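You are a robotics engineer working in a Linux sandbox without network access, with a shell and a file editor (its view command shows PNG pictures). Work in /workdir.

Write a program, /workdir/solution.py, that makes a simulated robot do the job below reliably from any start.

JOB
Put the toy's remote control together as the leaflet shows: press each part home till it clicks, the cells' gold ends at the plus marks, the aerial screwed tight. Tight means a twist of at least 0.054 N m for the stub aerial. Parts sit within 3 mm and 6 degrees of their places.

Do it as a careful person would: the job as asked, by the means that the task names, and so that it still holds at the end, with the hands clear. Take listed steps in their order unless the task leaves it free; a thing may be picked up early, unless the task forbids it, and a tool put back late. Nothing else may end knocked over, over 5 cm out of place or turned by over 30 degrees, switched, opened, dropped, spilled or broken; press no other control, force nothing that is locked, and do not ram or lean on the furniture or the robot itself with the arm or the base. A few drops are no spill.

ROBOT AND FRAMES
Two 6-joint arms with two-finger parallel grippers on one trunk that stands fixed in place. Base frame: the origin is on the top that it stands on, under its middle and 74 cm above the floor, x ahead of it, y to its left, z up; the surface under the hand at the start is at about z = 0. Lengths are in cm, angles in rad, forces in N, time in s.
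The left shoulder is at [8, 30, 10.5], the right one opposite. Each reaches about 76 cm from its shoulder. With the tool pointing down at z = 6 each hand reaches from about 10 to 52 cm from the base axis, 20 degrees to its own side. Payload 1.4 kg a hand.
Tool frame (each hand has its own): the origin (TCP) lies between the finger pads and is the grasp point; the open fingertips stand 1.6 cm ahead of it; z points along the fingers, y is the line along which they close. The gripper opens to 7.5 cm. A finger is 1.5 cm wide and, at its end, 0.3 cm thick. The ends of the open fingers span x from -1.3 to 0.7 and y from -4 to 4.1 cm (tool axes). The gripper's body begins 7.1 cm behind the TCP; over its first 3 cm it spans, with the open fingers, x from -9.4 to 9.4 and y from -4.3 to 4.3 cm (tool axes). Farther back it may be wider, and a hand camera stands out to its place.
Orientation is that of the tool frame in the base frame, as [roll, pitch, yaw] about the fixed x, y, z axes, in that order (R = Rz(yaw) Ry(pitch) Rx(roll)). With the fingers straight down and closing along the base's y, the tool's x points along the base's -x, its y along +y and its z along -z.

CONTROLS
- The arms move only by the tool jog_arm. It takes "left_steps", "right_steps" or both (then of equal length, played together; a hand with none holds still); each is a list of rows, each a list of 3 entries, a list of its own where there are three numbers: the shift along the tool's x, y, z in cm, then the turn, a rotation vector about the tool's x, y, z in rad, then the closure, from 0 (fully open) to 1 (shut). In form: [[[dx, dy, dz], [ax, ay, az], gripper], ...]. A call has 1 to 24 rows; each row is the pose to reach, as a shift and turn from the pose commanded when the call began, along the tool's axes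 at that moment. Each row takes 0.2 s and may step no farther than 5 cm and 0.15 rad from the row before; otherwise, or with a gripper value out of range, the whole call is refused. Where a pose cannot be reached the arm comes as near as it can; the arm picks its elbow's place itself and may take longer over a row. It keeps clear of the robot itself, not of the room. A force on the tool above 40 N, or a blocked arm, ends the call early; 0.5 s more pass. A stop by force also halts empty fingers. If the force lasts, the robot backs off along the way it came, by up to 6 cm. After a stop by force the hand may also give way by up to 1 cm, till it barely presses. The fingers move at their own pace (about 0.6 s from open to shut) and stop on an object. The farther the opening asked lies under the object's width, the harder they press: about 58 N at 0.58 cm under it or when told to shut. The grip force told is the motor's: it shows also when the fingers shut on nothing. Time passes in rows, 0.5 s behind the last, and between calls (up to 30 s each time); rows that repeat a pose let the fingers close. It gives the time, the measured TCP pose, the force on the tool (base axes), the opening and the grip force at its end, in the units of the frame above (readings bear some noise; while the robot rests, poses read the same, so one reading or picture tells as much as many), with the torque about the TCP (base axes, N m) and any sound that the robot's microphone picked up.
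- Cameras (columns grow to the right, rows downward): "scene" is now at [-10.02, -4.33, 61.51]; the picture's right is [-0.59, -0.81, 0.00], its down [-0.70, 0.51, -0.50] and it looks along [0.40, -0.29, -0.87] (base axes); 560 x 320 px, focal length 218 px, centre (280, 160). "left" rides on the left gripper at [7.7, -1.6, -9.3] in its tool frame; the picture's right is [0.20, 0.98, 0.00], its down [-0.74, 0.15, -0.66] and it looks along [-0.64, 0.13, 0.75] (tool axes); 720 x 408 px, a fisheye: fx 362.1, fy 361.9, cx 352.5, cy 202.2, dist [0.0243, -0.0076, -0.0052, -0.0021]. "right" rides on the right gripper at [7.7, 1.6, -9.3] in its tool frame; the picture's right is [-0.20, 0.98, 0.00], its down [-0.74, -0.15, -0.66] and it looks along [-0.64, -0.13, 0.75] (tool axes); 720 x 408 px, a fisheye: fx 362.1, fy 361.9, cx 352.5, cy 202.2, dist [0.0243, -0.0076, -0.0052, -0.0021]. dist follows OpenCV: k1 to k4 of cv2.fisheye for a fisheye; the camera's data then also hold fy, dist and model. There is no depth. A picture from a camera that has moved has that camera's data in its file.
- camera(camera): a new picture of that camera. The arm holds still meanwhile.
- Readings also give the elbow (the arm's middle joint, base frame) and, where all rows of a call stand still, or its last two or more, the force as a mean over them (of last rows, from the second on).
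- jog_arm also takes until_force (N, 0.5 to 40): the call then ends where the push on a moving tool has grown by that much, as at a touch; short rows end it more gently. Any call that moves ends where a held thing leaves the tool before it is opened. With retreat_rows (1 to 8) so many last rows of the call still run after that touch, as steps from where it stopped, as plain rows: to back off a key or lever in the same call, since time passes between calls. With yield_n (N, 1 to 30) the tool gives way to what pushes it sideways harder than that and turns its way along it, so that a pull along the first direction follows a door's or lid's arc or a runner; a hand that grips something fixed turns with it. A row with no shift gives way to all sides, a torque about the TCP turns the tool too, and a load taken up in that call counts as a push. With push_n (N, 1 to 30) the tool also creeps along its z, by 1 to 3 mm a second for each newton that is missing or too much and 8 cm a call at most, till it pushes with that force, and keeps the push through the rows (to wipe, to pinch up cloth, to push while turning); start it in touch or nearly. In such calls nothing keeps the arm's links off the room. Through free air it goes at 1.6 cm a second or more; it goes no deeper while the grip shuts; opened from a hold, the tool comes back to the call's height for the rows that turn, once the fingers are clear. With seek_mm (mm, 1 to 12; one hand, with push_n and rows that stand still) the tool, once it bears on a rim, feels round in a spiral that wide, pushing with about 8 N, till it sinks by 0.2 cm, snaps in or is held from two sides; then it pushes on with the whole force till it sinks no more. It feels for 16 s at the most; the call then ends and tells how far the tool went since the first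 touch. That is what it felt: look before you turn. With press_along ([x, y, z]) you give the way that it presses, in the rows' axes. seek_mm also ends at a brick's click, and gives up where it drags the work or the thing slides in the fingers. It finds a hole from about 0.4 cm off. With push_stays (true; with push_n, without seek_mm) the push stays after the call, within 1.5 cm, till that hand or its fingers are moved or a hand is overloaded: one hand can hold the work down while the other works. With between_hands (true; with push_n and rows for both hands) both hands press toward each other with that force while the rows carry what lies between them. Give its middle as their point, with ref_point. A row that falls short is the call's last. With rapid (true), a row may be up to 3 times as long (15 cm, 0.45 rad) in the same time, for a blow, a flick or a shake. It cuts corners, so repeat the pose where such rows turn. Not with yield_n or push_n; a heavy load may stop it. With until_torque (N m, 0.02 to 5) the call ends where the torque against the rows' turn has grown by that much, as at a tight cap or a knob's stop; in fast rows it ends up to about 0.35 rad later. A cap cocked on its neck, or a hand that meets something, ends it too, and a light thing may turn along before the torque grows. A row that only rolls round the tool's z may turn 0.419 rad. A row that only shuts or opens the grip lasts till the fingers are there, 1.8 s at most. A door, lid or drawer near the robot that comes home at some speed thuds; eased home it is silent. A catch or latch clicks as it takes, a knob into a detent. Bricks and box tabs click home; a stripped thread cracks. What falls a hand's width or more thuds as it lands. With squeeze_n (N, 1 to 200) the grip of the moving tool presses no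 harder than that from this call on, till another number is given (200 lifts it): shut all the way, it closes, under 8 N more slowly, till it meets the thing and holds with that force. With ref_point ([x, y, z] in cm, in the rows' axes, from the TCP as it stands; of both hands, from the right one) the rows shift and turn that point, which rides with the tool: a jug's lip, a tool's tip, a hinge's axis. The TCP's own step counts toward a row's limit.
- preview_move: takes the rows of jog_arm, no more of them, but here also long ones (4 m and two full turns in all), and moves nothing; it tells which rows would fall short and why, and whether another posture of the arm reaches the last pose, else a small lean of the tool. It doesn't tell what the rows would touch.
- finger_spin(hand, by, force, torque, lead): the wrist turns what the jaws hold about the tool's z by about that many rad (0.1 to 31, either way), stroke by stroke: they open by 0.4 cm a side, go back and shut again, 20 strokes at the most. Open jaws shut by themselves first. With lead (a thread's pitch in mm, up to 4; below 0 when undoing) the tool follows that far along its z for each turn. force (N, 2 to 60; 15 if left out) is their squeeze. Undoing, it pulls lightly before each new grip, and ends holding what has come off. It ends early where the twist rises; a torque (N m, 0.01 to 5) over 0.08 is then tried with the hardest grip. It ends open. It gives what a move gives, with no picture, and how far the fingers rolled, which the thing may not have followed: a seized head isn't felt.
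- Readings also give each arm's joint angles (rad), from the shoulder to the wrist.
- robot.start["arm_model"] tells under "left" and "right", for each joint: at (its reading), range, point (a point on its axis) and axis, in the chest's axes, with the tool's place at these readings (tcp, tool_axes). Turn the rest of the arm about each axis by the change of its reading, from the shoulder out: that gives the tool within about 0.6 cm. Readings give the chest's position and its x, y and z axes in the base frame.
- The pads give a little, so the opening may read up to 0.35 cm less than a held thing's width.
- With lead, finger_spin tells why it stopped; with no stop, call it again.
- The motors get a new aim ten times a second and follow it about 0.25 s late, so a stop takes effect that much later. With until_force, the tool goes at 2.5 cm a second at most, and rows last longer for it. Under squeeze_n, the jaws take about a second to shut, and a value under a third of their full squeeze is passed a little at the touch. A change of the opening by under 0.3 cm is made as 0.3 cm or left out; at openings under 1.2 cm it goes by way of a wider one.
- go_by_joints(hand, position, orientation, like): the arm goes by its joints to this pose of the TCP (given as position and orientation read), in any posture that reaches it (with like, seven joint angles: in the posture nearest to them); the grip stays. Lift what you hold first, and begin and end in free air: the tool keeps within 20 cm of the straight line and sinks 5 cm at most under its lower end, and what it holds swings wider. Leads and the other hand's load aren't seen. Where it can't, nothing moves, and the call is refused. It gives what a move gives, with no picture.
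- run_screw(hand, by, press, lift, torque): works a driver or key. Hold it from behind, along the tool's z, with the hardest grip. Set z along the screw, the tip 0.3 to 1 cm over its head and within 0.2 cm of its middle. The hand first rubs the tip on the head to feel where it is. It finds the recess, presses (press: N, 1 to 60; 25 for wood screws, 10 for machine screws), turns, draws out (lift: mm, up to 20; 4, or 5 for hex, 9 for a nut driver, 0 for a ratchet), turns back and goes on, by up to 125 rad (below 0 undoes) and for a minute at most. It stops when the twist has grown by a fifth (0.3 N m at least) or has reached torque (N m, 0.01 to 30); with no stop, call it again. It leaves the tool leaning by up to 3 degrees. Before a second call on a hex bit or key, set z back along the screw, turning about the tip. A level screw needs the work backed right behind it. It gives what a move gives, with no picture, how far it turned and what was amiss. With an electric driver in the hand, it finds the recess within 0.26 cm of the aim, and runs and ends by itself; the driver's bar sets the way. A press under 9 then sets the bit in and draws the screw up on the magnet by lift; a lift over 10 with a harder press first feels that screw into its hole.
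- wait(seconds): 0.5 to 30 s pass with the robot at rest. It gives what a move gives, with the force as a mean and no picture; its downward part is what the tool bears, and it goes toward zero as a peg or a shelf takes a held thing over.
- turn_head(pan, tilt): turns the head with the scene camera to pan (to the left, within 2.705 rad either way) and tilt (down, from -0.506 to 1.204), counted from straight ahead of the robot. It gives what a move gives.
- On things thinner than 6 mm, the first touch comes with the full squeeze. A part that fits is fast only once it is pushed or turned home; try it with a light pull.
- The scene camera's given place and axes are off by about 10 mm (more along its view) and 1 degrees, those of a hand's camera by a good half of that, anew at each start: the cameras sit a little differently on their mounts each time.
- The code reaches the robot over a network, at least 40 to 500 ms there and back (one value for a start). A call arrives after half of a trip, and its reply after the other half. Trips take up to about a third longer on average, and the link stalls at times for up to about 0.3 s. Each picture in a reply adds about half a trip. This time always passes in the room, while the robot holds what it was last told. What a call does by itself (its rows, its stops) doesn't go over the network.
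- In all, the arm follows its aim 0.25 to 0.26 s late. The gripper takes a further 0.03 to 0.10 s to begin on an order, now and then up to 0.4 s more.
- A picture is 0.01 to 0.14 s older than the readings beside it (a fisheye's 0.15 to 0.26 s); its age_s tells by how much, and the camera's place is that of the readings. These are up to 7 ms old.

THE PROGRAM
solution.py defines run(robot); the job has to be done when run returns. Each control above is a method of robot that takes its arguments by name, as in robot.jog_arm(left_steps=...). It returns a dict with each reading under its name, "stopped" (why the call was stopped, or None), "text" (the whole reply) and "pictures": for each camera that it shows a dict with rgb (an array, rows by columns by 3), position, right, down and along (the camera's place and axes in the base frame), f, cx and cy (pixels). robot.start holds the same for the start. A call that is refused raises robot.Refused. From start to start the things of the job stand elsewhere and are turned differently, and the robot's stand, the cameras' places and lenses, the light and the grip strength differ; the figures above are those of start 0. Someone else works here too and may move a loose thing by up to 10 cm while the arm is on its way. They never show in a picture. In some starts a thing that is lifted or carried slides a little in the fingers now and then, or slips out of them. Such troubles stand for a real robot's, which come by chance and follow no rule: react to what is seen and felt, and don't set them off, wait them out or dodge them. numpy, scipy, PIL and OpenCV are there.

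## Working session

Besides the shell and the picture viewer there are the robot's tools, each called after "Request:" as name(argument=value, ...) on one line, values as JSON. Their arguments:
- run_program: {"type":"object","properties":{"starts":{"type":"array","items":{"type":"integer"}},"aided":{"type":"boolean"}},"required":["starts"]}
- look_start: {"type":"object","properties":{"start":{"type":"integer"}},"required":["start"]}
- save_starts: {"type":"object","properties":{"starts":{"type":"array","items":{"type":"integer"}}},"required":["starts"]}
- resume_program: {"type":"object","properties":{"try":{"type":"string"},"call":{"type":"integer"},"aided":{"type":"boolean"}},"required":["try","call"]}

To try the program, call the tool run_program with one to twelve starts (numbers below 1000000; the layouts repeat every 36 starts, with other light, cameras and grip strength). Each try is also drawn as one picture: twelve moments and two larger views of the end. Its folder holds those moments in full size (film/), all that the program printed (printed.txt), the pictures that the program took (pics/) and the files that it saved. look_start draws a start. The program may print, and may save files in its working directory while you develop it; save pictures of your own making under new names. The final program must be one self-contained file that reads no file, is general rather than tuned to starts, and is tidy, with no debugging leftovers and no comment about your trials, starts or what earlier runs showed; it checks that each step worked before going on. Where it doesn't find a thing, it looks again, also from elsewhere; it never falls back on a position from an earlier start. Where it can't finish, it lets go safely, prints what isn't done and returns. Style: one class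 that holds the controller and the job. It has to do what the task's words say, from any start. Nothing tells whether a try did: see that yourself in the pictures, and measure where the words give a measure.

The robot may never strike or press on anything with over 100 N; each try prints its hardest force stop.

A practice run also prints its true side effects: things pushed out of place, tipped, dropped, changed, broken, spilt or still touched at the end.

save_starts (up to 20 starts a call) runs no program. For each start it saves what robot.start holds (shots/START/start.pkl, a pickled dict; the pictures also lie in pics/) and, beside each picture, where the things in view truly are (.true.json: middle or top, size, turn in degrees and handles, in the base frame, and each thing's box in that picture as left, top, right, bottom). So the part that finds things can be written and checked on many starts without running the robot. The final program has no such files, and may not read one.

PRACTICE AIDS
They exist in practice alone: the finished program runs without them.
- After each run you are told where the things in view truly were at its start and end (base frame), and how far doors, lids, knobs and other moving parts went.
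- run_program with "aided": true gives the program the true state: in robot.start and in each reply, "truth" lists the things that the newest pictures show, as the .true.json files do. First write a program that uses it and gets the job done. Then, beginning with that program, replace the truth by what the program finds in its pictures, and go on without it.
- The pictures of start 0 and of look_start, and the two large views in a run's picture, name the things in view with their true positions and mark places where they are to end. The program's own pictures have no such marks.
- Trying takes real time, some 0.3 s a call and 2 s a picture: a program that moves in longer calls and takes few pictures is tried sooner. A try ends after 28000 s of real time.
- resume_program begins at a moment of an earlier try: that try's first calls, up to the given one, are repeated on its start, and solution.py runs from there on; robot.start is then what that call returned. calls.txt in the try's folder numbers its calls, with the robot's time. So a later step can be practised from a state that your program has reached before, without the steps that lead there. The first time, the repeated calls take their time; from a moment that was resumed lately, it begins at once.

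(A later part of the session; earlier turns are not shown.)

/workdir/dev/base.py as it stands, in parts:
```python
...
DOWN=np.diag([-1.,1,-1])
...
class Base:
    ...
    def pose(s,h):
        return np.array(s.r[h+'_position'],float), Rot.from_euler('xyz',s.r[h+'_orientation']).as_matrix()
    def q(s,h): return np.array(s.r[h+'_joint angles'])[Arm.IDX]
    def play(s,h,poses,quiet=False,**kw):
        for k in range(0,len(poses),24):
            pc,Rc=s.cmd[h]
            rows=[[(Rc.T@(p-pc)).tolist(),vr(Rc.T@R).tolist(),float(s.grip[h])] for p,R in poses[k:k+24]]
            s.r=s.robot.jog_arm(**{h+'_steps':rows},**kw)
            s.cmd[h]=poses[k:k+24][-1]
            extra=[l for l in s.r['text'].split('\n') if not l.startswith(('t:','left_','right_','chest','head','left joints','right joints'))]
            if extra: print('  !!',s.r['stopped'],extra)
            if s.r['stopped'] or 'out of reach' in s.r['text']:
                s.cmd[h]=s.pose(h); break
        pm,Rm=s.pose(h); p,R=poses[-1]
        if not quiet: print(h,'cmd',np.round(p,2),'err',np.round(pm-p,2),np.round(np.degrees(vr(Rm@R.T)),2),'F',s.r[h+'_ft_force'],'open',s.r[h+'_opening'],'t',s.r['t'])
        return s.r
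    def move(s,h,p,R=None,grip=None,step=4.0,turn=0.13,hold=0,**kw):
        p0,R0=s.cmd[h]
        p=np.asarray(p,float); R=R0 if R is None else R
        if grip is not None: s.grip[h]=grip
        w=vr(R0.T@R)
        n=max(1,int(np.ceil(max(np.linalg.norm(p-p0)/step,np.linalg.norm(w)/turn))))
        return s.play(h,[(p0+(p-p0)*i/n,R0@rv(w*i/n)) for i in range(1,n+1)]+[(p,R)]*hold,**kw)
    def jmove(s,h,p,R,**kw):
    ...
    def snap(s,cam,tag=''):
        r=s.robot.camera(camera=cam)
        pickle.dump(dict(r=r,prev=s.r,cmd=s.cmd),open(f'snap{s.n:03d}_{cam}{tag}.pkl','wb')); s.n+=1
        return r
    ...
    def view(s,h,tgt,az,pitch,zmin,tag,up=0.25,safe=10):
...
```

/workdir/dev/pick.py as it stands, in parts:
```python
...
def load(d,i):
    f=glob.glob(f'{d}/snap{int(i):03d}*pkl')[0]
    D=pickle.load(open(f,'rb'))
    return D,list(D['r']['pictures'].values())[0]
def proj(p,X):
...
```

View /workdir/pics/m.png

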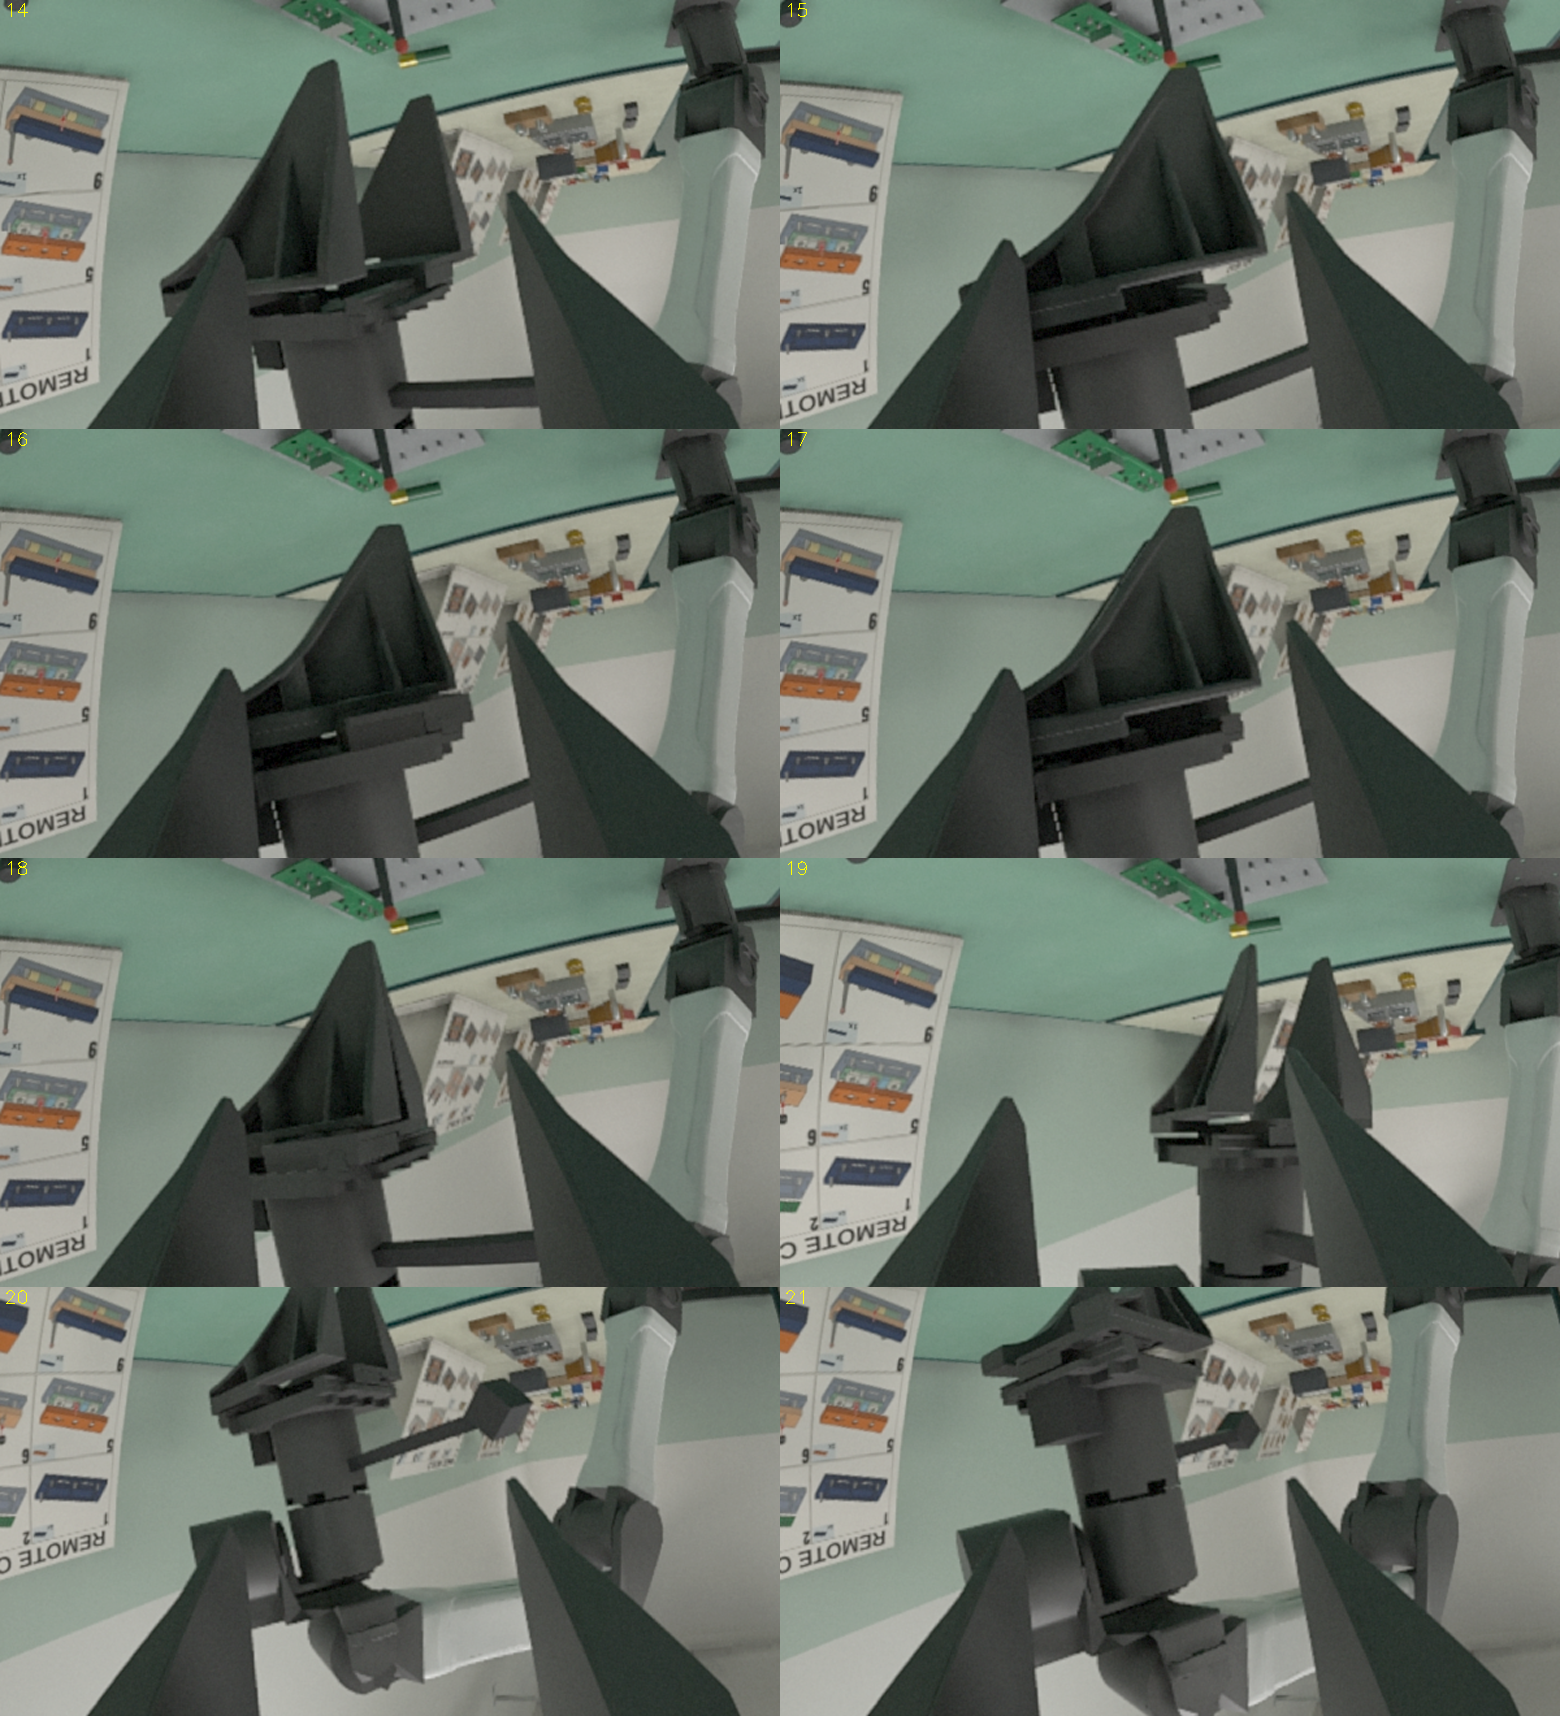

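View /workdir/pics/m2.png

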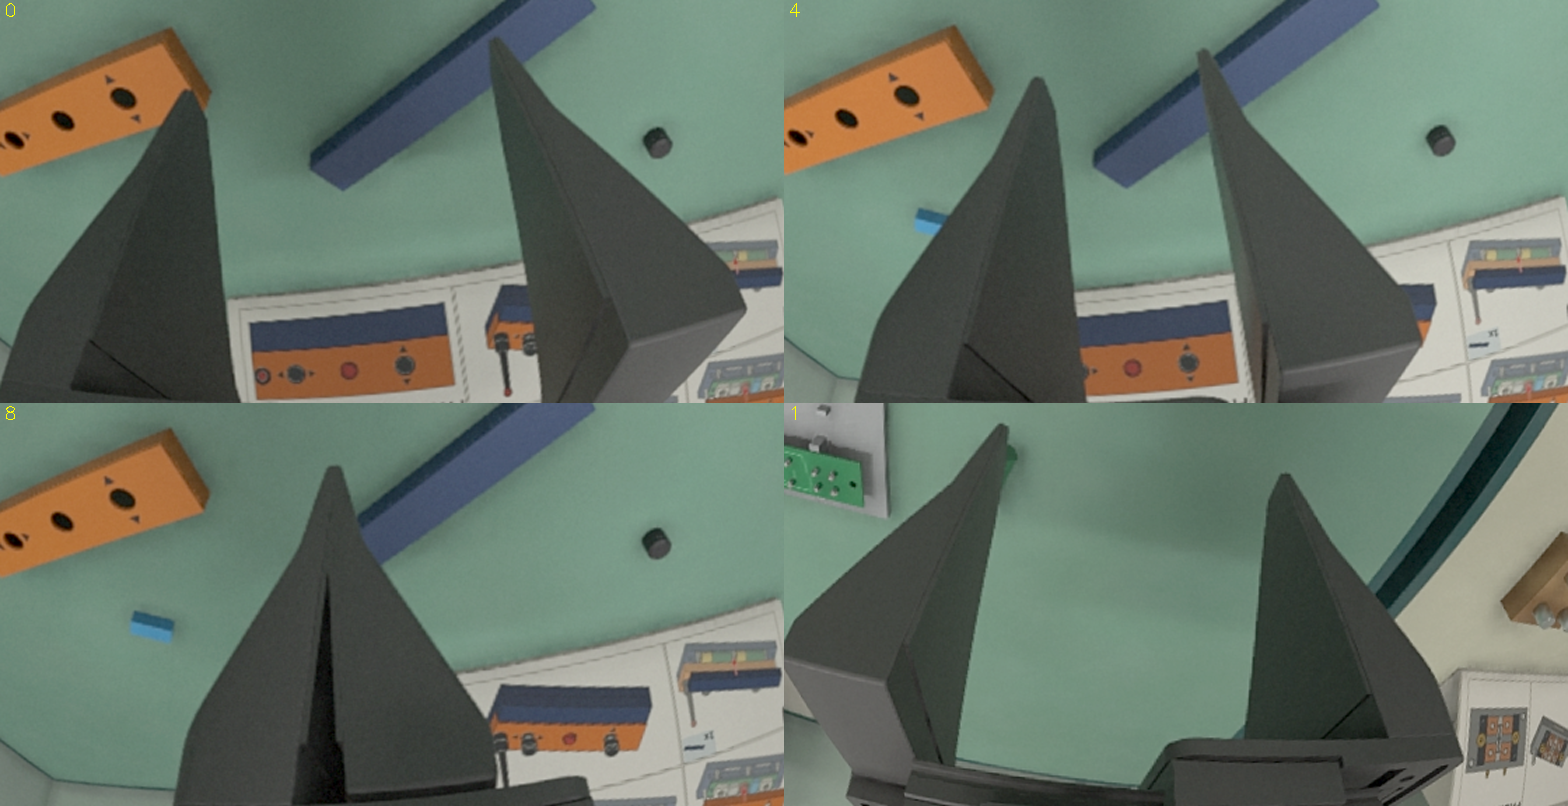

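```bash
mkdir -p /workdir/src; cd /workdir; cat > src/a_geom.py <<'EOF'
"""Assembles the toy's remote control with two arms and their cameras.

Lengths are in cm and angles in rad. Poses are 4 x 4 matrices. Every part has a
solid model whose edges are fitted to the hand cameras' pictures; the part in the
fingers is steered to its seat by what one picture shows of both.
"""
from types import SimpleNamespace as Rec

import cv2
import numpy as np
from scipy.optimize import least_squares
from scipy.spatial import ConvexHull
from scipy.spatial.transform import Rotation

PI = np.pi
EX, EY, EZ = np.eye(3)


# ---------------------------------------------------------------- rigid motions

def unit(v):
    v = np.asarray(v, float)
    return v / (np.linalg.norm(v, axis=-1, keepdims=True) + 1e-12)


def wrap(angle, period=2 * PI):
    return (angle + period / 2) % period - period / 2


def rotation(vector):
    return cv2.Rodrigues(np.asarray(vector, float))[0]


def rotvec(matrix):
    return Rotation.from_matrix(matrix).as_rotvec()


def pose(position=(0, 0, 0), turn=None):
    T = np.eye(4)
    T[:3, 3] = position
    if turn is not None:
        T[:3, :3] = turn if np.ndim(turn) == 2 else rotation(turn)
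    return T


def flat(x, y, z=0.0, yaw=0.0):
    return pose((x, y, z), yaw * EZ)


def inverse(T):
    return pose(-T[:3, :3].T @ T[:3, 3], T[:3, :3].T)


def carry(T, points):
    return np.asarray(points, float) @ T[:3, :3].T + T[:3, 3]


def nudge(T, twist):
    """T shifted and turned along its own axes."""
    return T @ pose(twist[:3], twist[3:])


def offset(A, B):
    """The twist that nudges A onto B."""
    D = inverse(A) @ B
    return np.r_[D[:3, 3], rotvec(D[:3, :3])]


def yaw_of(T):
    return np.arctan2(T[1, 0], T[0, 0])


def shifted(T, shift):
    return pose(shift) @ T


def outline(T, half):
    """The corners of a rectangle about T, seen from above."""
    corners = np.array([[1, 1, 0], [-1, 1, 0], [-1, -1, 0], [1, -1, 0]]) * [half[0], half[1], 0]
    return carry(T, corners)[:, :2]


# ---------------------------------------------------------------- solid models

def loft(low, high, tag, curved=False):
    """The convex solid between two polygons that have as many corners."""
    low, high = np.asarray(low, float), np.asarray(high, float)
    corners = np.vstack([low, high])
    centre = corners.mean(0)
    low_next, high_next = np.roll(low, -1, 0), np.roll(high, -1, 0)
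    caps = [np.cross(ring, np.roll(ring, -1, 0)).sum(0) for ring in (low, high)]
    normals = unit(np.vstack([np.cross(high_next - low, high - low_next)] + caps))
    anchors = np.vstack([(low + high + low_next + high_next) / 4, low.mean(0), high.mean(0)])
    normals *= np.sign(((anchors - centre) * normals).sum(1))[:, None]
    return Rec(low=low, high=high, low_next=low_next, high_next=high_next, tag=tag, curved=curved,
               normals=normals, reach=(normals * anchors).sum(1), centre=centre,
               radius=np.linalg.norm(corners - centre, axis=1).max())


def prism(polygon, z0, z1, tag):
    return loft([(x, y, z0) for x, y in polygon], [(x, y, z1) for x, y in polygon], tag)


def block(x, y, length, width, z0, z1, tag):
    return prism(outline(flat(x, y), (length / 2, width / 2)), z0, z1, tag)


def rod(x, y, radius, z0, z1, tag, top=None):
    count = 32 if radius > 0.4 else 14
    angles = np.arange(count) * 2 * PI / count
    ring = np.c_[np.cos(angles), np.sin(angles), np.zeros(count)] * (1 + (PI / count) ** 2 / 3)
    return loft(ring * radius + (x, y, z0), ring * (top or radius) + (x, y, z1), tag, True)


def moved(T, solids):
    return [loft(carry(T, s.low), carry(T, s.high), s.tag, s.curved) for s in solids]


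def cast(scene, rays):
    """Depth, surface tag, normal and body number at the first hit of each camera ray."""
    depth = np.full(len(rays), np.inf)
    tags = np.full(len(rays), TABLE)
    normals = np.zeros((len(rays), 3))
    bodies = np.full(len(rays), -1)
    for number, (solids, T) in enumerate(scene):
        eye = inverse(T)[:3, 3]
        local = rays @ T[:3, :3]
        for s in solids:
            towards = s.centre - eye
            near = np.flatnonzero(local @ towards > np.sqrt(max(towards @ towards - s.radius ** 2, 0)))
            if not len(near):
                continue
            slope = local[near] @ s.normals.T
            t = (s.reach - s.normals @ eye) / np.where(slope == 0, 1e-12, slope)
            entering = np.where(slope < 0, t, -np.inf)
            t_in = entering.max(1)
            hit = (t_in < np.where(slope >= 0, t, np.inf).min(1)) & (t_in > 0) & (t_in < depth[near] - 1e-4)
            near = near[hit]
            depth[near], tags[near], bodies[near] = t_in[hit], s.tag, number
            normals[near] = s.normals[entering[hit].argmax(1)] @ T[:3, :3].T
    return depth, tags, normals, bodies


def edge_points(solids, eye, spacing):
    """Points, with their directions, on the edges of the solids that face the eye."""
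    starts, ends = [], []
    for s in solids:
        front = s.normals @ eye > s.reach
        side, before = front[:-2], np.roll(front[:-2], 1)
        upright = side ^ before if s.curved else side | before
        for a, b, keep in ((s.low, s.low_next, side | front[-2]), (s.high, s.high_next, side | front[-1]),
                           (s.low, s.high, upright)):
            starts.append(a[keep])
            ends.append(b[keep])
    starts, spans = np.vstack(starts), np.vstack(ends) - np.vstack(starts)
    lengths = np.linalg.norm(spans, axis=1)
    total = np.r_[0, np.cumsum(lengths)]
    along = np.arange(spacing / 2, total[-1], spacing)
    edge = np.searchsorted(total, along, side="right") - 1
    share = (along - total[edge]) / lengths[edge]
    return starts[edge] + share[:, None] * spans[edge], unit(spans[edge])


# ---------------------------------------------------------------- cameras

def project(lens, points):
    """Pixels of points given in the camera's frame."""
    radius = np.hypot(points[..., 0], points[..., 1]) + 1e-12
    if lens.dist is None:
        scale = 1 / np.maximum(points[..., 2], 1e-3)
    else:
        angle = np.arctan2(radius, points[..., 2])
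        scale = angle * np.polyval(np.r_[lens.dist[::-1], 1], np.minimum(angle, 1.25) ** 2) / radius
    return points[..., :2] * scale[..., None] * lens.focal + lens.centre


def rays_of(lens, pixels):
    xy = (np.asarray(pixels, float) - lens.centre) / lens.focal
    if lens.dist is None:
        return unit(np.concatenate([xy, np.ones_like(xy[..., :1])], -1))
    radius = np.linalg.norm(xy, axis=-1, keepdims=True)
    angle = radius
    for _ in range(6):
        angle = radius / np.polyval(np.r_[lens.dist[::-1], 1], np.minimum(angle, 1.25) ** 2)
    return np.concatenate([unit(xy) * np.sin(angle), np.cos(angle)], -1)


def on_plane(lens, camera, pixels, height=0.0):
    """Where the rays through the pixels meet a level plane."""
    rays = rays_of(lens, pixels) @ camera[:3, :3].T
    return camera[:3, 3] + rays * ((height - camera[2, 3]) / np.minimum(rays[..., 2:], -1e-3))


def in_frame(lens, pixels, margin=2):
    return ((pixels >= margin) & (pixels <= lens.size - 1 - margin)).all(-1)


def lens_of(picture):
    dist = np.array(picture["dist"], float) if picture.get("dist") is not None else None
    return Rec(focal=np.array([picture["f"], picture.get("fy") or picture["f"]], float), dist=dist,
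               centre=np.array([picture["cx"], picture["cy"]], float), size=np.array(picture["rgb"].shape[1::-1]))


def camera_of(picture):
    axes = np.array([picture["right"], picture["down"], picture["along"]], float).T
    return pose(picture["position"], Rotation.from_matrix(axes).as_matrix())


def sample(image, pixels):
    pixels = np.asarray(pixels, np.float32)
    grid = pixels.reshape(-1, pixels.shape[-2], 2)
    found = cv2.remap(image, grid, None, cv2.INTER_LINEAR, borderMode=cv2.BORDER_REPLICATE)
    return found.reshape(pixels.shape[:-1] + image.shape[2:])

EOF
cat > dev/fit0.py <<'EOF'
# development helpers: plain-gradient edge matching with free model parameters
import sys,pickle,glob
exec(open('/workdir/src/a_geom.py').read())
TABLE,NAVY,STEEL,LABEL,RED,BLACK,GREEN,GOLD,ORANGE,SKY,WHITE,GREY,FINGER,HOLE,CELLG=range(15)
def load(d,i):
    D=pickle.load(open(glob.glob(f'{d}/snap{int(i):03d}*pkl')[0],'rb'))
    return D,list(D['r']['pictures'].values())[0]
def vis(lens,solids,T,others=(),spacing=0.12):
    P,Dv=edge_points(solids,inverse(T)[:3,3],spacing)
    X=carry(T,P); uv=project(lens,X); t=unit(project(lens,X+0.01*Dv@T[:3,:3].T)-uv); n=np.c_[t[:,1],-t[:,0]]
    k=in_frame(lens,uv,3); P,X,uv,n,Dv=P[k],X[k],uv[k],n[k],Dv[k]
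    sc=[(solids,T)]+list(others); m=len(P)
    d,tg,nr,bd=cast(sc,np.vstack([unit(X),rays_of(lens,uv-0.7*n),rays_of(lens,uv+0.7*n)]))
    d=np.minimum(d,1e3)
    r=np.linalg.norm(X,axis=1); a,b=slice(m,2*m),slice(2*m,None)
    ok=(d[:m]>r-0.03)&((tg[a]!=tg[b])|((nr[a]*nr[b]).sum(1)<0.9)|(abs(d[a]-d[b])>0.3))&(np.minimum(abs(d[a]-r),abs(d[b]-r))<0.25)
    return P[ok],uv[ok],n[ok],tg[a][ok],tg[b][ok],Dv[ok]
def match(img,uv,n,W=3.0,thr=0.012):
    s=np.arange(-W-1,W+1.01,0.25); t=np.c_[-n[:,1],n[:,0]]
    pr=sum(sample(img,uv[:,None]+s[None,:,None]*n[:,None]+k*t[:,None]) for k in(-1,0,1))/3
    g=np.linalg.norm(pr[:,4:]-pr[:,:-4],axis=2); s=s[2:-2]
    g=cv2.GaussianBlur(g,(7,1),1.5,sigmaY=0.01)
    pk=(g[:,1:-1]>g[:,:-2])&(g[:,1:-1]>=g[:,2:])
    sc=np.where(pk,np.sqrt(g[:,1:-1])*np.exp(-s[1:-1]**2/(2*(W*0.7)**2)),0); j=sc.argmax(1)+1; i=np.arange(len(j))
    den=g[i,j-1]-2*g[i,j]+g[i,j+1]; off=s[j]+0.125*(g[i,j-1]-g[i,j+1])/np.minimum(den,-1e-9)
    w=np.clip(g[i,j]/thr/4,0,1)*(g[i,j]>thr)*(sc.max(1)>0)
    return np.where(w>0,off,0),w
def draw(p,items,crop=None,sc=3,gam=0.65):
    im=(255*(p['rgb'][:,:,::-1]/255.)**gam).astype(np.uint8)
    pts=np.vstack(items)
    if crop is None: crop=[max(0,int(pts[:,0].min())-12),max(0,int(pts[:,1].min())-12),int(pts[:,0].max())+12,int(pts[:,1].max())+12]
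    im=cv2.resize(im[crop[1]:crop[3],crop[0]:crop[2]],None,fx=sc,fy=sc,interpolation=cv2.INTER_CUBIC)
    for uv,c in zip(items,[(0,255,255),(255,0,255),(255,255,0),(0,0,255)]*5):
        for u,v in ((uv-crop[:2]+.5)*sc-.5).round().astype(int):
            if 0<=v<im.shape[0] and 0<=u<im.shape[1]: im[v,u]=c
    return im
def sheet(ims,W=1560):
    rows=[];cur=[];w=0
    for im in ims:
        im=im[:,:W]
        if w+im.shape[1]>W: rows.append(cur);cur=[];w=0
        cur.append(im);w+=im.shape[1]
    rows.append(cur); out=[]
    for r in rows:
        h=max(i.shape[0] for i in r); o=np.zeros((h,W,3),np.uint8); x=0
        for i in r: o[:i.shape[0],x:x+i.shape[1]]=i; x+=i.shape[1]
        out.append(o)
    return np.vstack(out)
def attach(solids,P):
    # express points as (solid, corner a, corner b, share) so that they follow changes of the model
    A=np.vstack([np.vstack([s.low,s.high,s.low]) for s in solids]); B=np.vstack([np.vstack([s.low_next,s.high_next,s.high]) for s in solids])
    S=B-A; t=np.clip(((P[:,None]-A)*S).sum(2)/(S*S).sum(1),0,1); d=np.linalg.norm(A+t[...,None]*S-P[:,None],axis=2); e=d.argmin(1)
    return e,t[np.arange(len(P)),e]
def ends(solids):
    return np.vstack([np.vstack([s.low,s.high,s.low]) for s in solids]),np.vstack([np.vstack([s.low_next,s.high_next,s.high]) for s in solids])
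def joint_fit(build,par,free,views,place,x0,sig,Ws=(4,3,2,1.5,1.5),others=lambda v,x:[],spacing=0.15,psig=0.1):
    """views: list of (picture, tag); place(v,x)-> list of model poses in camera"""
    par=dict(par); x=np.array(x0,float); p0=np.array([par[k] for k in free])
    for W in Ws:
        M=build(par); obs=[]
        for v,p in enumerate(views):
            lens=lens_of(p); img=np.sqrt(p['rgb'].astype(np.float32)/255)
            Ts=place(v,x)
            for j,T in enumerate(Ts):
                m=M[j] if isinstance(M,tuple) else M
                oth=[((M[k] if isinstance(M,tuple) else M),Ts[k]) for k in range(len(Ts)) if k!=j]+others(v,x)
                P,uv,n,a,b,_=vis(lens,m,T,oth,spacing)
                if not len(P): continue
                off,w=match(img,uv,n,W); k=w>0
                obs.append((v,j,lens,attach(m,P[k]),uv[k]+off[k,None]*n[k],n[k],w[k]))
        cache={}
        def res(z):
            key=z[:len(free)].tobytes()
            if key not in cache:
                q=dict(par); q.update(zip(free,z)); m=build(q); cache[key]=[ends(i) for i in m] if isinstance(m,tuple) else [ends(m)]*2
            E=cache[key]; r=[]
            for v,j,lens,(e,t),uv,n,w in obs:
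                A,B=E[j]; r.append(((project(lens,carry(place(v,z[len(free):])[j],A[e]+t[:,None]*(B[e]-A[e])))-uv)*n).sum(1)*w)
            return np.concatenate(r+[(z[:len(free)]-p0)/psig*0.3,(z[len(free):]-x0)/sig*0.3])
        s=least_squares(res,np.r_[[par[k] for k in free],x],loss='cauchy',f_scale=W/5,max_nfev=6,x_scale='jac')
        par.update(zip(free,s.x)); x=s.x[len(free):]
        print('W',W,'mad',np.median(abs(s.fun)).round(3),len(s.fun))
    print({k:round(float(par[k]),3) for k in free})
    return par,x
EOF
python3 - <<'EOF'
exec(open('/workdir/dev/fit0.py').read())
# triangulate finger corners by hand-read points (montage crop 100,120 scale 1.4, tiles 784x403)
def px(k,x,y): return np.array([(x-784*(k%2)+.5)/1.4-.5+100,(y-403*(k//2)+.5)/1.4-.5+120])
D=[load('runs/007_start23',i) for i in (0,4,8)]
r=D[0][0]['prev']; tool=pose(r['right_position'],Rotation.from_euler('xyz',r['right_orientation']).as_matrix())
C=inverse(tool)@camera_of(D[0][1]); print(C.round(4)); L=lens_of(D[0][1])
op=[d[0]['prev']['right_opening'] for d in D]; print(op)
def tri(name,sg,pts):
    def f(x): return np.concatenate([project(L,carry(inverse(C),x+sg*op[k]/2*EY))-px(k,*p) for k,p in pts.items()])
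    s=least_squares(f,np.zeros(3)); print(name,s.x.round(2),s.fun.round(1))
tri('tip+',1,{0:(495,37),1:(1203,48),2:(338,465)})
tri('tip-',-1,{0:(187,90),1:(1038,77),2:(331,466)})
tri('kink+',1,{0:(553,108),1:(1246,122),2:(362,538)})
tri('kink-',-1,{0:(146,157),1:(998,156),2:(303,541)})
tri('far-',-1,{0:(206,116),1:(1055,108)})
tri('base+',1,{0:(746,306),1:(1422,343)})
tri('basein+',1,{0:(630,343),1:(1280,380)})
tri('base-',-1,{0:(22,315),1:(876,325),2:(189,735)})
tri('notch-',-1,{0:(91,340),1:(966,343),2:(311,745)})
tri('farlow-',-1,{0:(235,385),1:(1083,372)})
tri('notch+',1,{0:(609,297),1:(1268,325),2:(338,742)})
EOF
```

```text
[[-2.0250e-01 -7.3820e-01 -6.4350e-01  7.6719e+00]
 [ 9.7930e-01 -1.5300e-01 -1.3270e-01  1.5456e+00]
 [-5.0000e-04 -6.5700e-01  7.5390e-01 -9.3258e+00]
 [ 0.0000e+00  0.0000e+00  0.0000e+00  1.0000e+00]]
[7.5, 3.81, 0.0]
tip+ [ 0.98 -0.2   0.53] [ 0.3 -0.3 -0.6  0.4  0.3 -0.1]
tip- [ 1.07 -0.36  0.4 ] [-0.2 -0.2  0.3 -0.  -0.1  0.2]
kink+ [ 1.03  0.36 -2.22] [ 0.3 -0.8 -0.9 -0.3  0.6  1.1]
kink- [ 0.87 -0.95 -1.83] [-1.   3.3  2.  -3.5 -1.1  0.4]
far- [-0.07 -0.33  0.59] [ 0.2  1.  -0.2 -1. ]
base+ [ 0.96  2.17 -7.02] [ 0.5  1.5 -0.4 -1.5]
basein+ [ 1.17  0.13 -7.17] [ 0.9  3.5 -0.5 -3.4]
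base- [ 1.18 -2.4  -6.09] [-0.9  4.2  0.8  0.2 -0.3 -3.7]
notch- [ 1.39 -0.36 -6.48] [-1.6  0.4  2.5  0.7 -1.1 -1. ]
farlow- [-4.98 -0.63 -4.69] [ 0.  -4.4  0.1  4.2]
notch+ [ 1.27  0.03 -6.44] [ 1.8  1.3 -2.9 -1.2  1.4 -0. ]
```

```bash
cd /workdir; python3 - <<'EOF'
exec(open('/workdir/dev/fit0.py').read())
ims=[];out=[]
for s in range(36):
  d=pickle.load(open(f'shots/{s}/start.pkl','rb'))
  for h in ('right','left'):
    p=d['pictures'][h]; im=p['rgb'].astype(float); L=lens_of(p)
    tool=pose(d[h+'_position'],Rotation.from_euler('xyz',d[h+'_orientation']).as_matrix()); C=inverse(tool)@camera_of(p)
    tab=np.median(im[20:100,200:520].reshape(-1,3),0)
    n=im/tab; m=(n[...,1]<0.45).astype(np.uint8); m=cv2.morphologyEx(m,cv2.MORPH_OPEN,np.ones((3,3)))
    k,lab=cv2.connectedComponents(m); tips=[]
    seeds=[(300,225),(300,520)] if h=='right' else [(300,185),(300,490)]
    for (y,x) in seeds:
        ys,xs=np.nonzero((lab==lab[y,x])&(abs(np.arange(720)-x)<100)[None]&(np.arange(408)>90)[:,None]); j=ys<=ys.min()+1; tips.append((xs[j].mean(),ys.min()))
    r=rays_of(L,np.array(tips))@C[:3,:3].T
    a=np.linalg.lstsq(np.c_[-r[0],r[1]],[0,7.7,0],rcond=None); mid=C[:3,3]+(a[0][0]*r[0]+a[0][1]*r[1])/2
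    out.append(mid)
    if s<14: print(s,h,np.round(tips,0).ravel(),mid.round(2),tab,C[:3,3].round(2))
out=np.array(out); print(np.median(out[0::2],0),np.median(out[1::2],0)); print(1.48*np.median(abs(out-np.median(out,0)),0))
EOF
```

```text
0 right [255. 182. 465. 149.] [0.49 0.22 1.06] [ 80. 122. 102.] [ 7.69  1.56 -9.35]
0 left [245. 125. 589. 131.] [ 4.88  0.86 -3.16] [ 75. 111.  91.] [ 7.76 -1.55 -9.34]
1 right [256. 157. 473. 119.] [1.52 0.61 1.25] [ 81. 116.  94.] [ 7.75  1.59 -9.34]
1 left [185.  91. 461. 188.] [ 3.17 -1.27 -1.68] [ 79. 110.  92.] [ 7.77 -1.58 -9.34]
2 right [250. 181. 454. 147.] [ 0.48 -0.17  1.41] [104. 135. 108.] [ 7.79  1.54 -9.31]
2 left [250. 136. 445. 170.] [ 0.3  -0.12  2.17] [ 94. 129. 102.] [ 7.7  -1.58 -9.31]
3 right [252. 182. 459. 146.] [0.47 0.04 1.27] [64. 93. 77.] [ 7.73  1.56 -9.32]
3 left [255. 132. 451. 164.] [0.57 0.03 2.23] [ 90. 130. 109.] [ 7.69 -1.6  -9.31]
4 right [248. 193. 443. 161.] [-0.18 -0.47  1.61] [ 84. 122. 104.] [ 7.81  1.62 -9.28]
4 left [250. 129. 589. 129.] [ 4.8   0.82 -3.12] [ 84. 124. 105.] [ 7.72 -1.63 -9.33]
5 right [237. 175. 446.  91.] [ 2.09 -0.15  0.87] [101. 143. 126.] [ 7.74  1.56 -9.3 ]
5 left [258. 158. 589. 137.] [ 4.52  1.06 -3.29] [107. 157. 140.] [ 7.73 -1.58 -9.33]
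6 right [252. 166. 450. 130.] [ 0.79 -0.08  2.16] [ 87. 119. 100.] [ 7.84  1.58 -9.3 ]
6 left [243. 141. 589. 123.] [ 4.83  0.69 -3.27] [109. 149. 123.] [ 7.71 -1.64 -9.28]
7 right [264. 181. 454. 145.] [-0.11  0.01  2.23] [ 94. 135. 110.] [ 7.75  1.5  -9.29]
7 left [258. 129. 450. 164.] [0.56 0.08 2.45] [ 91. 130. 108.] [ 7.72 -1.58 -9.32]
8 right [248. 179. 450. 148.] [ 0.34 -0.14  1.56] [ 76. 115.  98.] [ 7.69  1.68 -9.29]
8 left [257. 114. 463. 185.] [1.43 0.15 0.99] [ 99. 123.  96.] [ 7.82 -1.59 -9.29]
9 right [152.  91. 455. 142.] [ 4.65 -0.46 -2.4 ] [ 91. 130. 114.] [ 7.7   1.58 -9.35]
9 left [254. 154. 466. 189.] [0.55 0.32 0.81] [ 89. 121. 106.] [ 7.7 -1.6 -9.3]
10 right [219. 162. 449. 122.] [ 2.1  -0.3   0.52] [ 83. 116.  96.] [ 7.8   1.69 -9.3 ]
10 left [269. 144. 465. 177.] [0.45 0.6  1.86] [124. 157. 138.] [ 7.77 -1.67 -9.31]
11 right [264. 161. 466. 125.] [0.89 0.59 2.03] [107. 154. 134.] [ 7.76  1.64 -9.32]
11 left [247. 136. 454. 171.] [ 0.87 -0.15  1.47] [127. 171. 144.] [ 7.78 -1.64 -9.33]
12 right [242. 188. 449. 154.] [ 0.36 -0.41  1.08] [102. 147. 134.] [ 7.69  1.54 -9.31]
12 left [245. 144. 441. 177.] [ 0.17 -0.21  1.97] [118. 165. 147.] [ 7.77 -1.52 -9.31]
13 right [148.  91. 440. 161.] [ 4.57 -0.68 -2.56] [ 74. 106.  90.] [ 7.71  1.6  -9.31]
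13 left [243. 150. 456. 184.] [ 0.68 -0.07  0.89] [ 93. 125. 108.] [ 7.78 -1.58 -9.32]
[ 0.80111379 -0.06901627  1.25866117] [0.91021815 0.0623538  0.88979792]
[0.75292672 0.43521    0.90674997]
```

```bash
cd /workdir; cat > dev/m_case.py <<'EOF'
exec(open('/workdir/dev/fit0.py').read())
PC=dict(W=6.2,H=1.1,ledge=6.35,wall=0.2,floor=0.2,dy=-0.7,dw=0.2,dH=1.1,yb=1.17,yc=-1.9,postx=5.6,postr=0.4,postH=1.1,pinr=0.17,pinH=1.65,midr=0.33,pegx=6.9,pegr=0.2,pegH=1.6,studr=0.22,studH=3.4,
 tabx=5.6,tabl=0.45,tabw=1.0,tabH=1.45,tabT=1.7,s1=1.05,s2=4.55,sl=0.4,sH=0.45,sT=0.95,sw=0.25,labx=2.8,labl=3.0,labw=1.3,plusx=1.0,plusl=0.7,plusw=0.16,minl=0.7)
def case(q):
    q=Rec(**q); w=q.W/2
    S=[block(0,0,14.9,q.W-0.1,0,q.floor,NAVY),block(0,q.dy,14,q.dw,0,q.dH,NAVY),rod(0,q.yb,q.midr,q.floor,q.postH,NAVY),rod(q.pegx,q.yb,q.studr,q.H,q.studH,STEEL),rod(-q.pegx,q.yb,q.pegr,q.H,q.pegH,NAVY)]
    for g in (1,-1):
        S+=[block(g*(7.5+q.ledge)/2,0,7.5-q.ledge,q.W,0,q.H,NAVY),block(0,g*(w-q.wall/2),2*q.ledge,q.wall,0,q.H,NAVY),
            rod(g*q.postx,q.yb,q.postr,q.floor,q.postH,NAVY),rod(g*q.postx,q.yb,q.pinr,q.postH,q.pinH,NAVY),rod(g*q.pegx,q.yc,q.pegr,q.H,q.pegH,NAVY),
            block(g*q.labx,q.yc,q.labl,q.labw,q.floor,q.floor+.01,LABEL),block(g*q.labx+q.plusx,q.yc,q.plusl,q.plusw,q.floor,q.floor+.02,RED),block(g*q.labx+q.plusx,q.yc,q.plusw,q.plusl,q.floor,q.floor+.02,RED),block(g*q.labx-q.plusx,q.yc,q.minl,q.plusw,q.floor,q.floor+.02,BLACK)]
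        for x in (q.s1,q.s2):
            S+=[block(g*x,q.yc,q.sl,2.0,q.floor,q.sH,NAVY)]+[block(g*x,q.yc+k*(1-q.sw/2),q.sl,q.sw,q.floor,q.sT,NAVY) for k in (1,-1)]
    for x in (-q.tabx,0,q.tabx):
        b=block(x,q.yc,q.tabl,q.tabw,q.floor,q.tabH,NAVY)
        S+=[b,loft(b.high,block(x,q.yc,0.08,q.tabw,0,q.tabT,0).high,STEEL)]
    return S
if __name__=='__main__':
    views=[load('runs/006_start0',i)[1] for i in range(10)]
    c=np.load('dev/case_cams.npy').reshape(-1,6); Tc=flat(22.7,-13.3,0,np.radians(-19))
    T0=[inverse(pose(camera_of(p)[:3,3]+k[:3],rotation(k[3:])@camera_of(p)[:3,:3]))@Tc for p,k in zip(views,c)]
    place=lambda v,x:[nudge(T0[v],x[6*v:6*v+6])]
    par,x=joint_fit(case,PC,list(PC),views,place,np.zeros(60),np.tile([1,1,1,.1,.1,.1],10),Ws=(3,2,1.5,1.5),spacing=0.2)
    M=case(par); pickle.dump((par,[place(v,x)[0] for v in range(10)]),open('dev/case.pkl','wb'))
    cv2.imwrite('pics/m.png',sheet([draw(views[v],[vis(lens_of(views[v]),M,place(v,x)[0],spacing=0.05)[1]],sc=4,crop=cr) for v,cr in ((7,[180,0,560,170]),(8,[250,0,630,200]),(9,[220,0,600,215]))]))
EOF
time python3 dev/m_case.py
```

```text
W 3 mad 0.35 11343
W 2 mad 0.291 11178
W 1.5 mad 0.261 10974
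W 1.5 mad 0.252 10902
{'W': 6.217, 'H': 1.145, 'ledge': 6.237, 'wall': 0.236, 'floor': 0.24, 'dy': -0.742, 'dw': 0.237, 'dH': 1.157, 'yb': 1.165, 'yc': -1.905, 'postx': 5.634, 'postr': 0.4, 'postH': 1.17, 'pinr': 0.186, 'pinH': 1.637, 'midr': 0.29, 'pegx': 6.883, 'pegr': 0.2, 'pegH': 1.626, 'studr': 0.189, 'studH': 3.367, 'tabx': 5.618, 'tabl': 0.524, 'tabw': 0.999, 'tabH': 1.565, 'tabT': 1.731, 's1': 1.004, 's2': 4.625, 'sl': 0.415, 'sH': 0.621, 'sT': 1.143, 'sw': 0.25, 'labx': 2.813, 'labl': 3.033, 'labw': 1.227, 'plusx': 0.999, 'plusl': 0.794, 'plusw': 0.185, 'minl': 0.563}
real	0m13.853s
user	0m17.932s
sys	0m0.252s
```

View /workdir/pics/m.png

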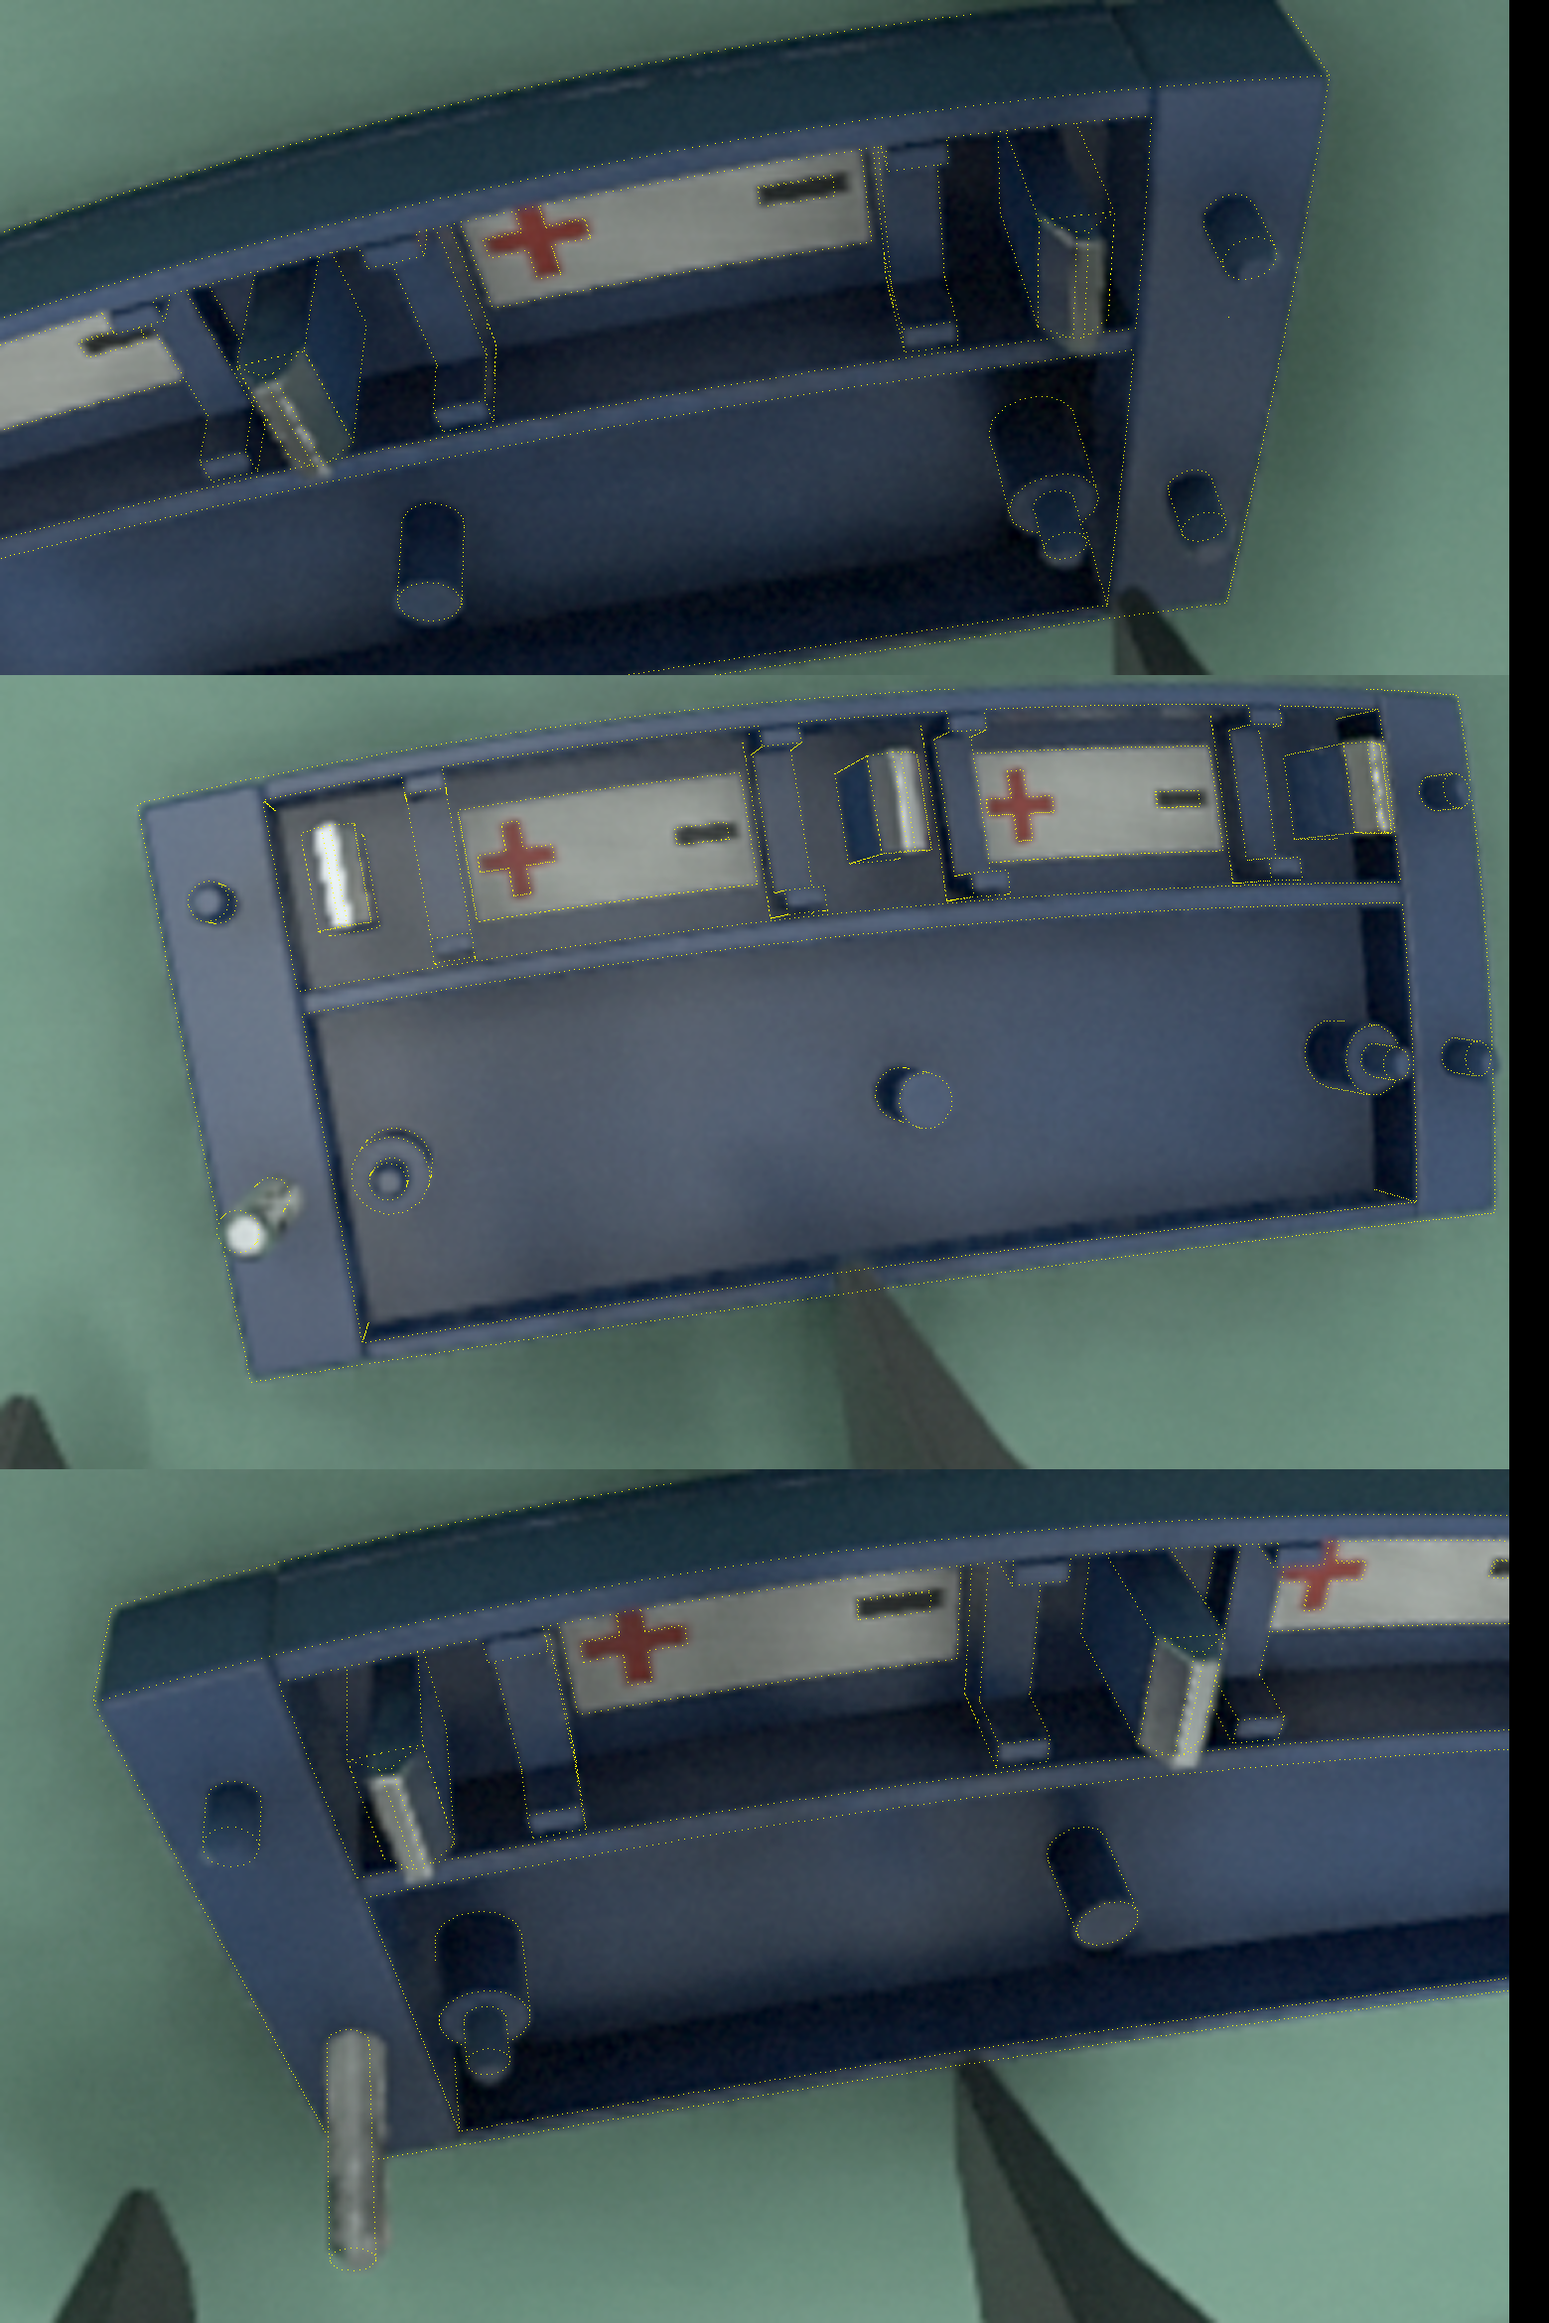

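```bash
cd /workdir; cat dev/base.py > solution.py; cat >> solution.py <<'EOF'

def run(robot):
    b=Base(robot)
    rng=np.random.default_rng(int(robot.start['pictures']['scene']['f']*10))
    T={}
    for t in robot.start['truth']: T[(t['name'],tuple(t['centre']))]=t
    home={'right':(np.array([26,-36,11.]),DOWN),'left':(np.array([26,36,11.]),DOWN)}
    for h in home: b.jmove(h,*home[h],quiet=True)
    for g in (0.4,0.8,0):
        for h in home:
            b.move(h,b.cmd[h][0],grip=g,hold=3,quiet=True); b.snap(h,'_g')
    aer=[t for t in T.values() if 'aerial' in t['name']][0]['centre']
    for h in home:
        sy=-30 if h=='right' else 30
        for t in T.values():
            c=np.array(t['centre']); n=t['name']
            if 'leaflet' in n or 'core' in n or c[1]<-48: continue
            r=np.hypot(c[0]-6,c[1]-sy); a0=np.arctan2(c[1]-sy,c[0]-6)
            big=n in('remote control case','face cover','battery cover','parts rest')
            if r>46 or r<17 or (not big and c[1]*sy<0) or c[0]<10: continue
            k=8 if 'case' in n else 4 if big else 3 if 'board' in n else 2
            for da in np.sort(rng.uniform(-1.7,1.7,k)):
                near=np.hypot(c[0]-aer[0],c[1]-aer[1])<11
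                z=10 if near else rng.uniform(5.5,9) if big else rng.uniform(3.5,6)
                b.view(h,c,a0+da,rng.uniform(-0.3,0.1) if r<36 else rng.uniform(-0.3,-0.1),z,n.replace(' ','-'),safe=10.5,up=0.25)
        b.move(h,b.cmd[h][0]*[1,1,0]+[0,0,10.5],quiet=True); b.jmove(h,*home[h],quiet=True)
EOF
sed -i 's/if not quiet: print(h/if 0: print(h/' solution.py
```

```text
(no output)
```

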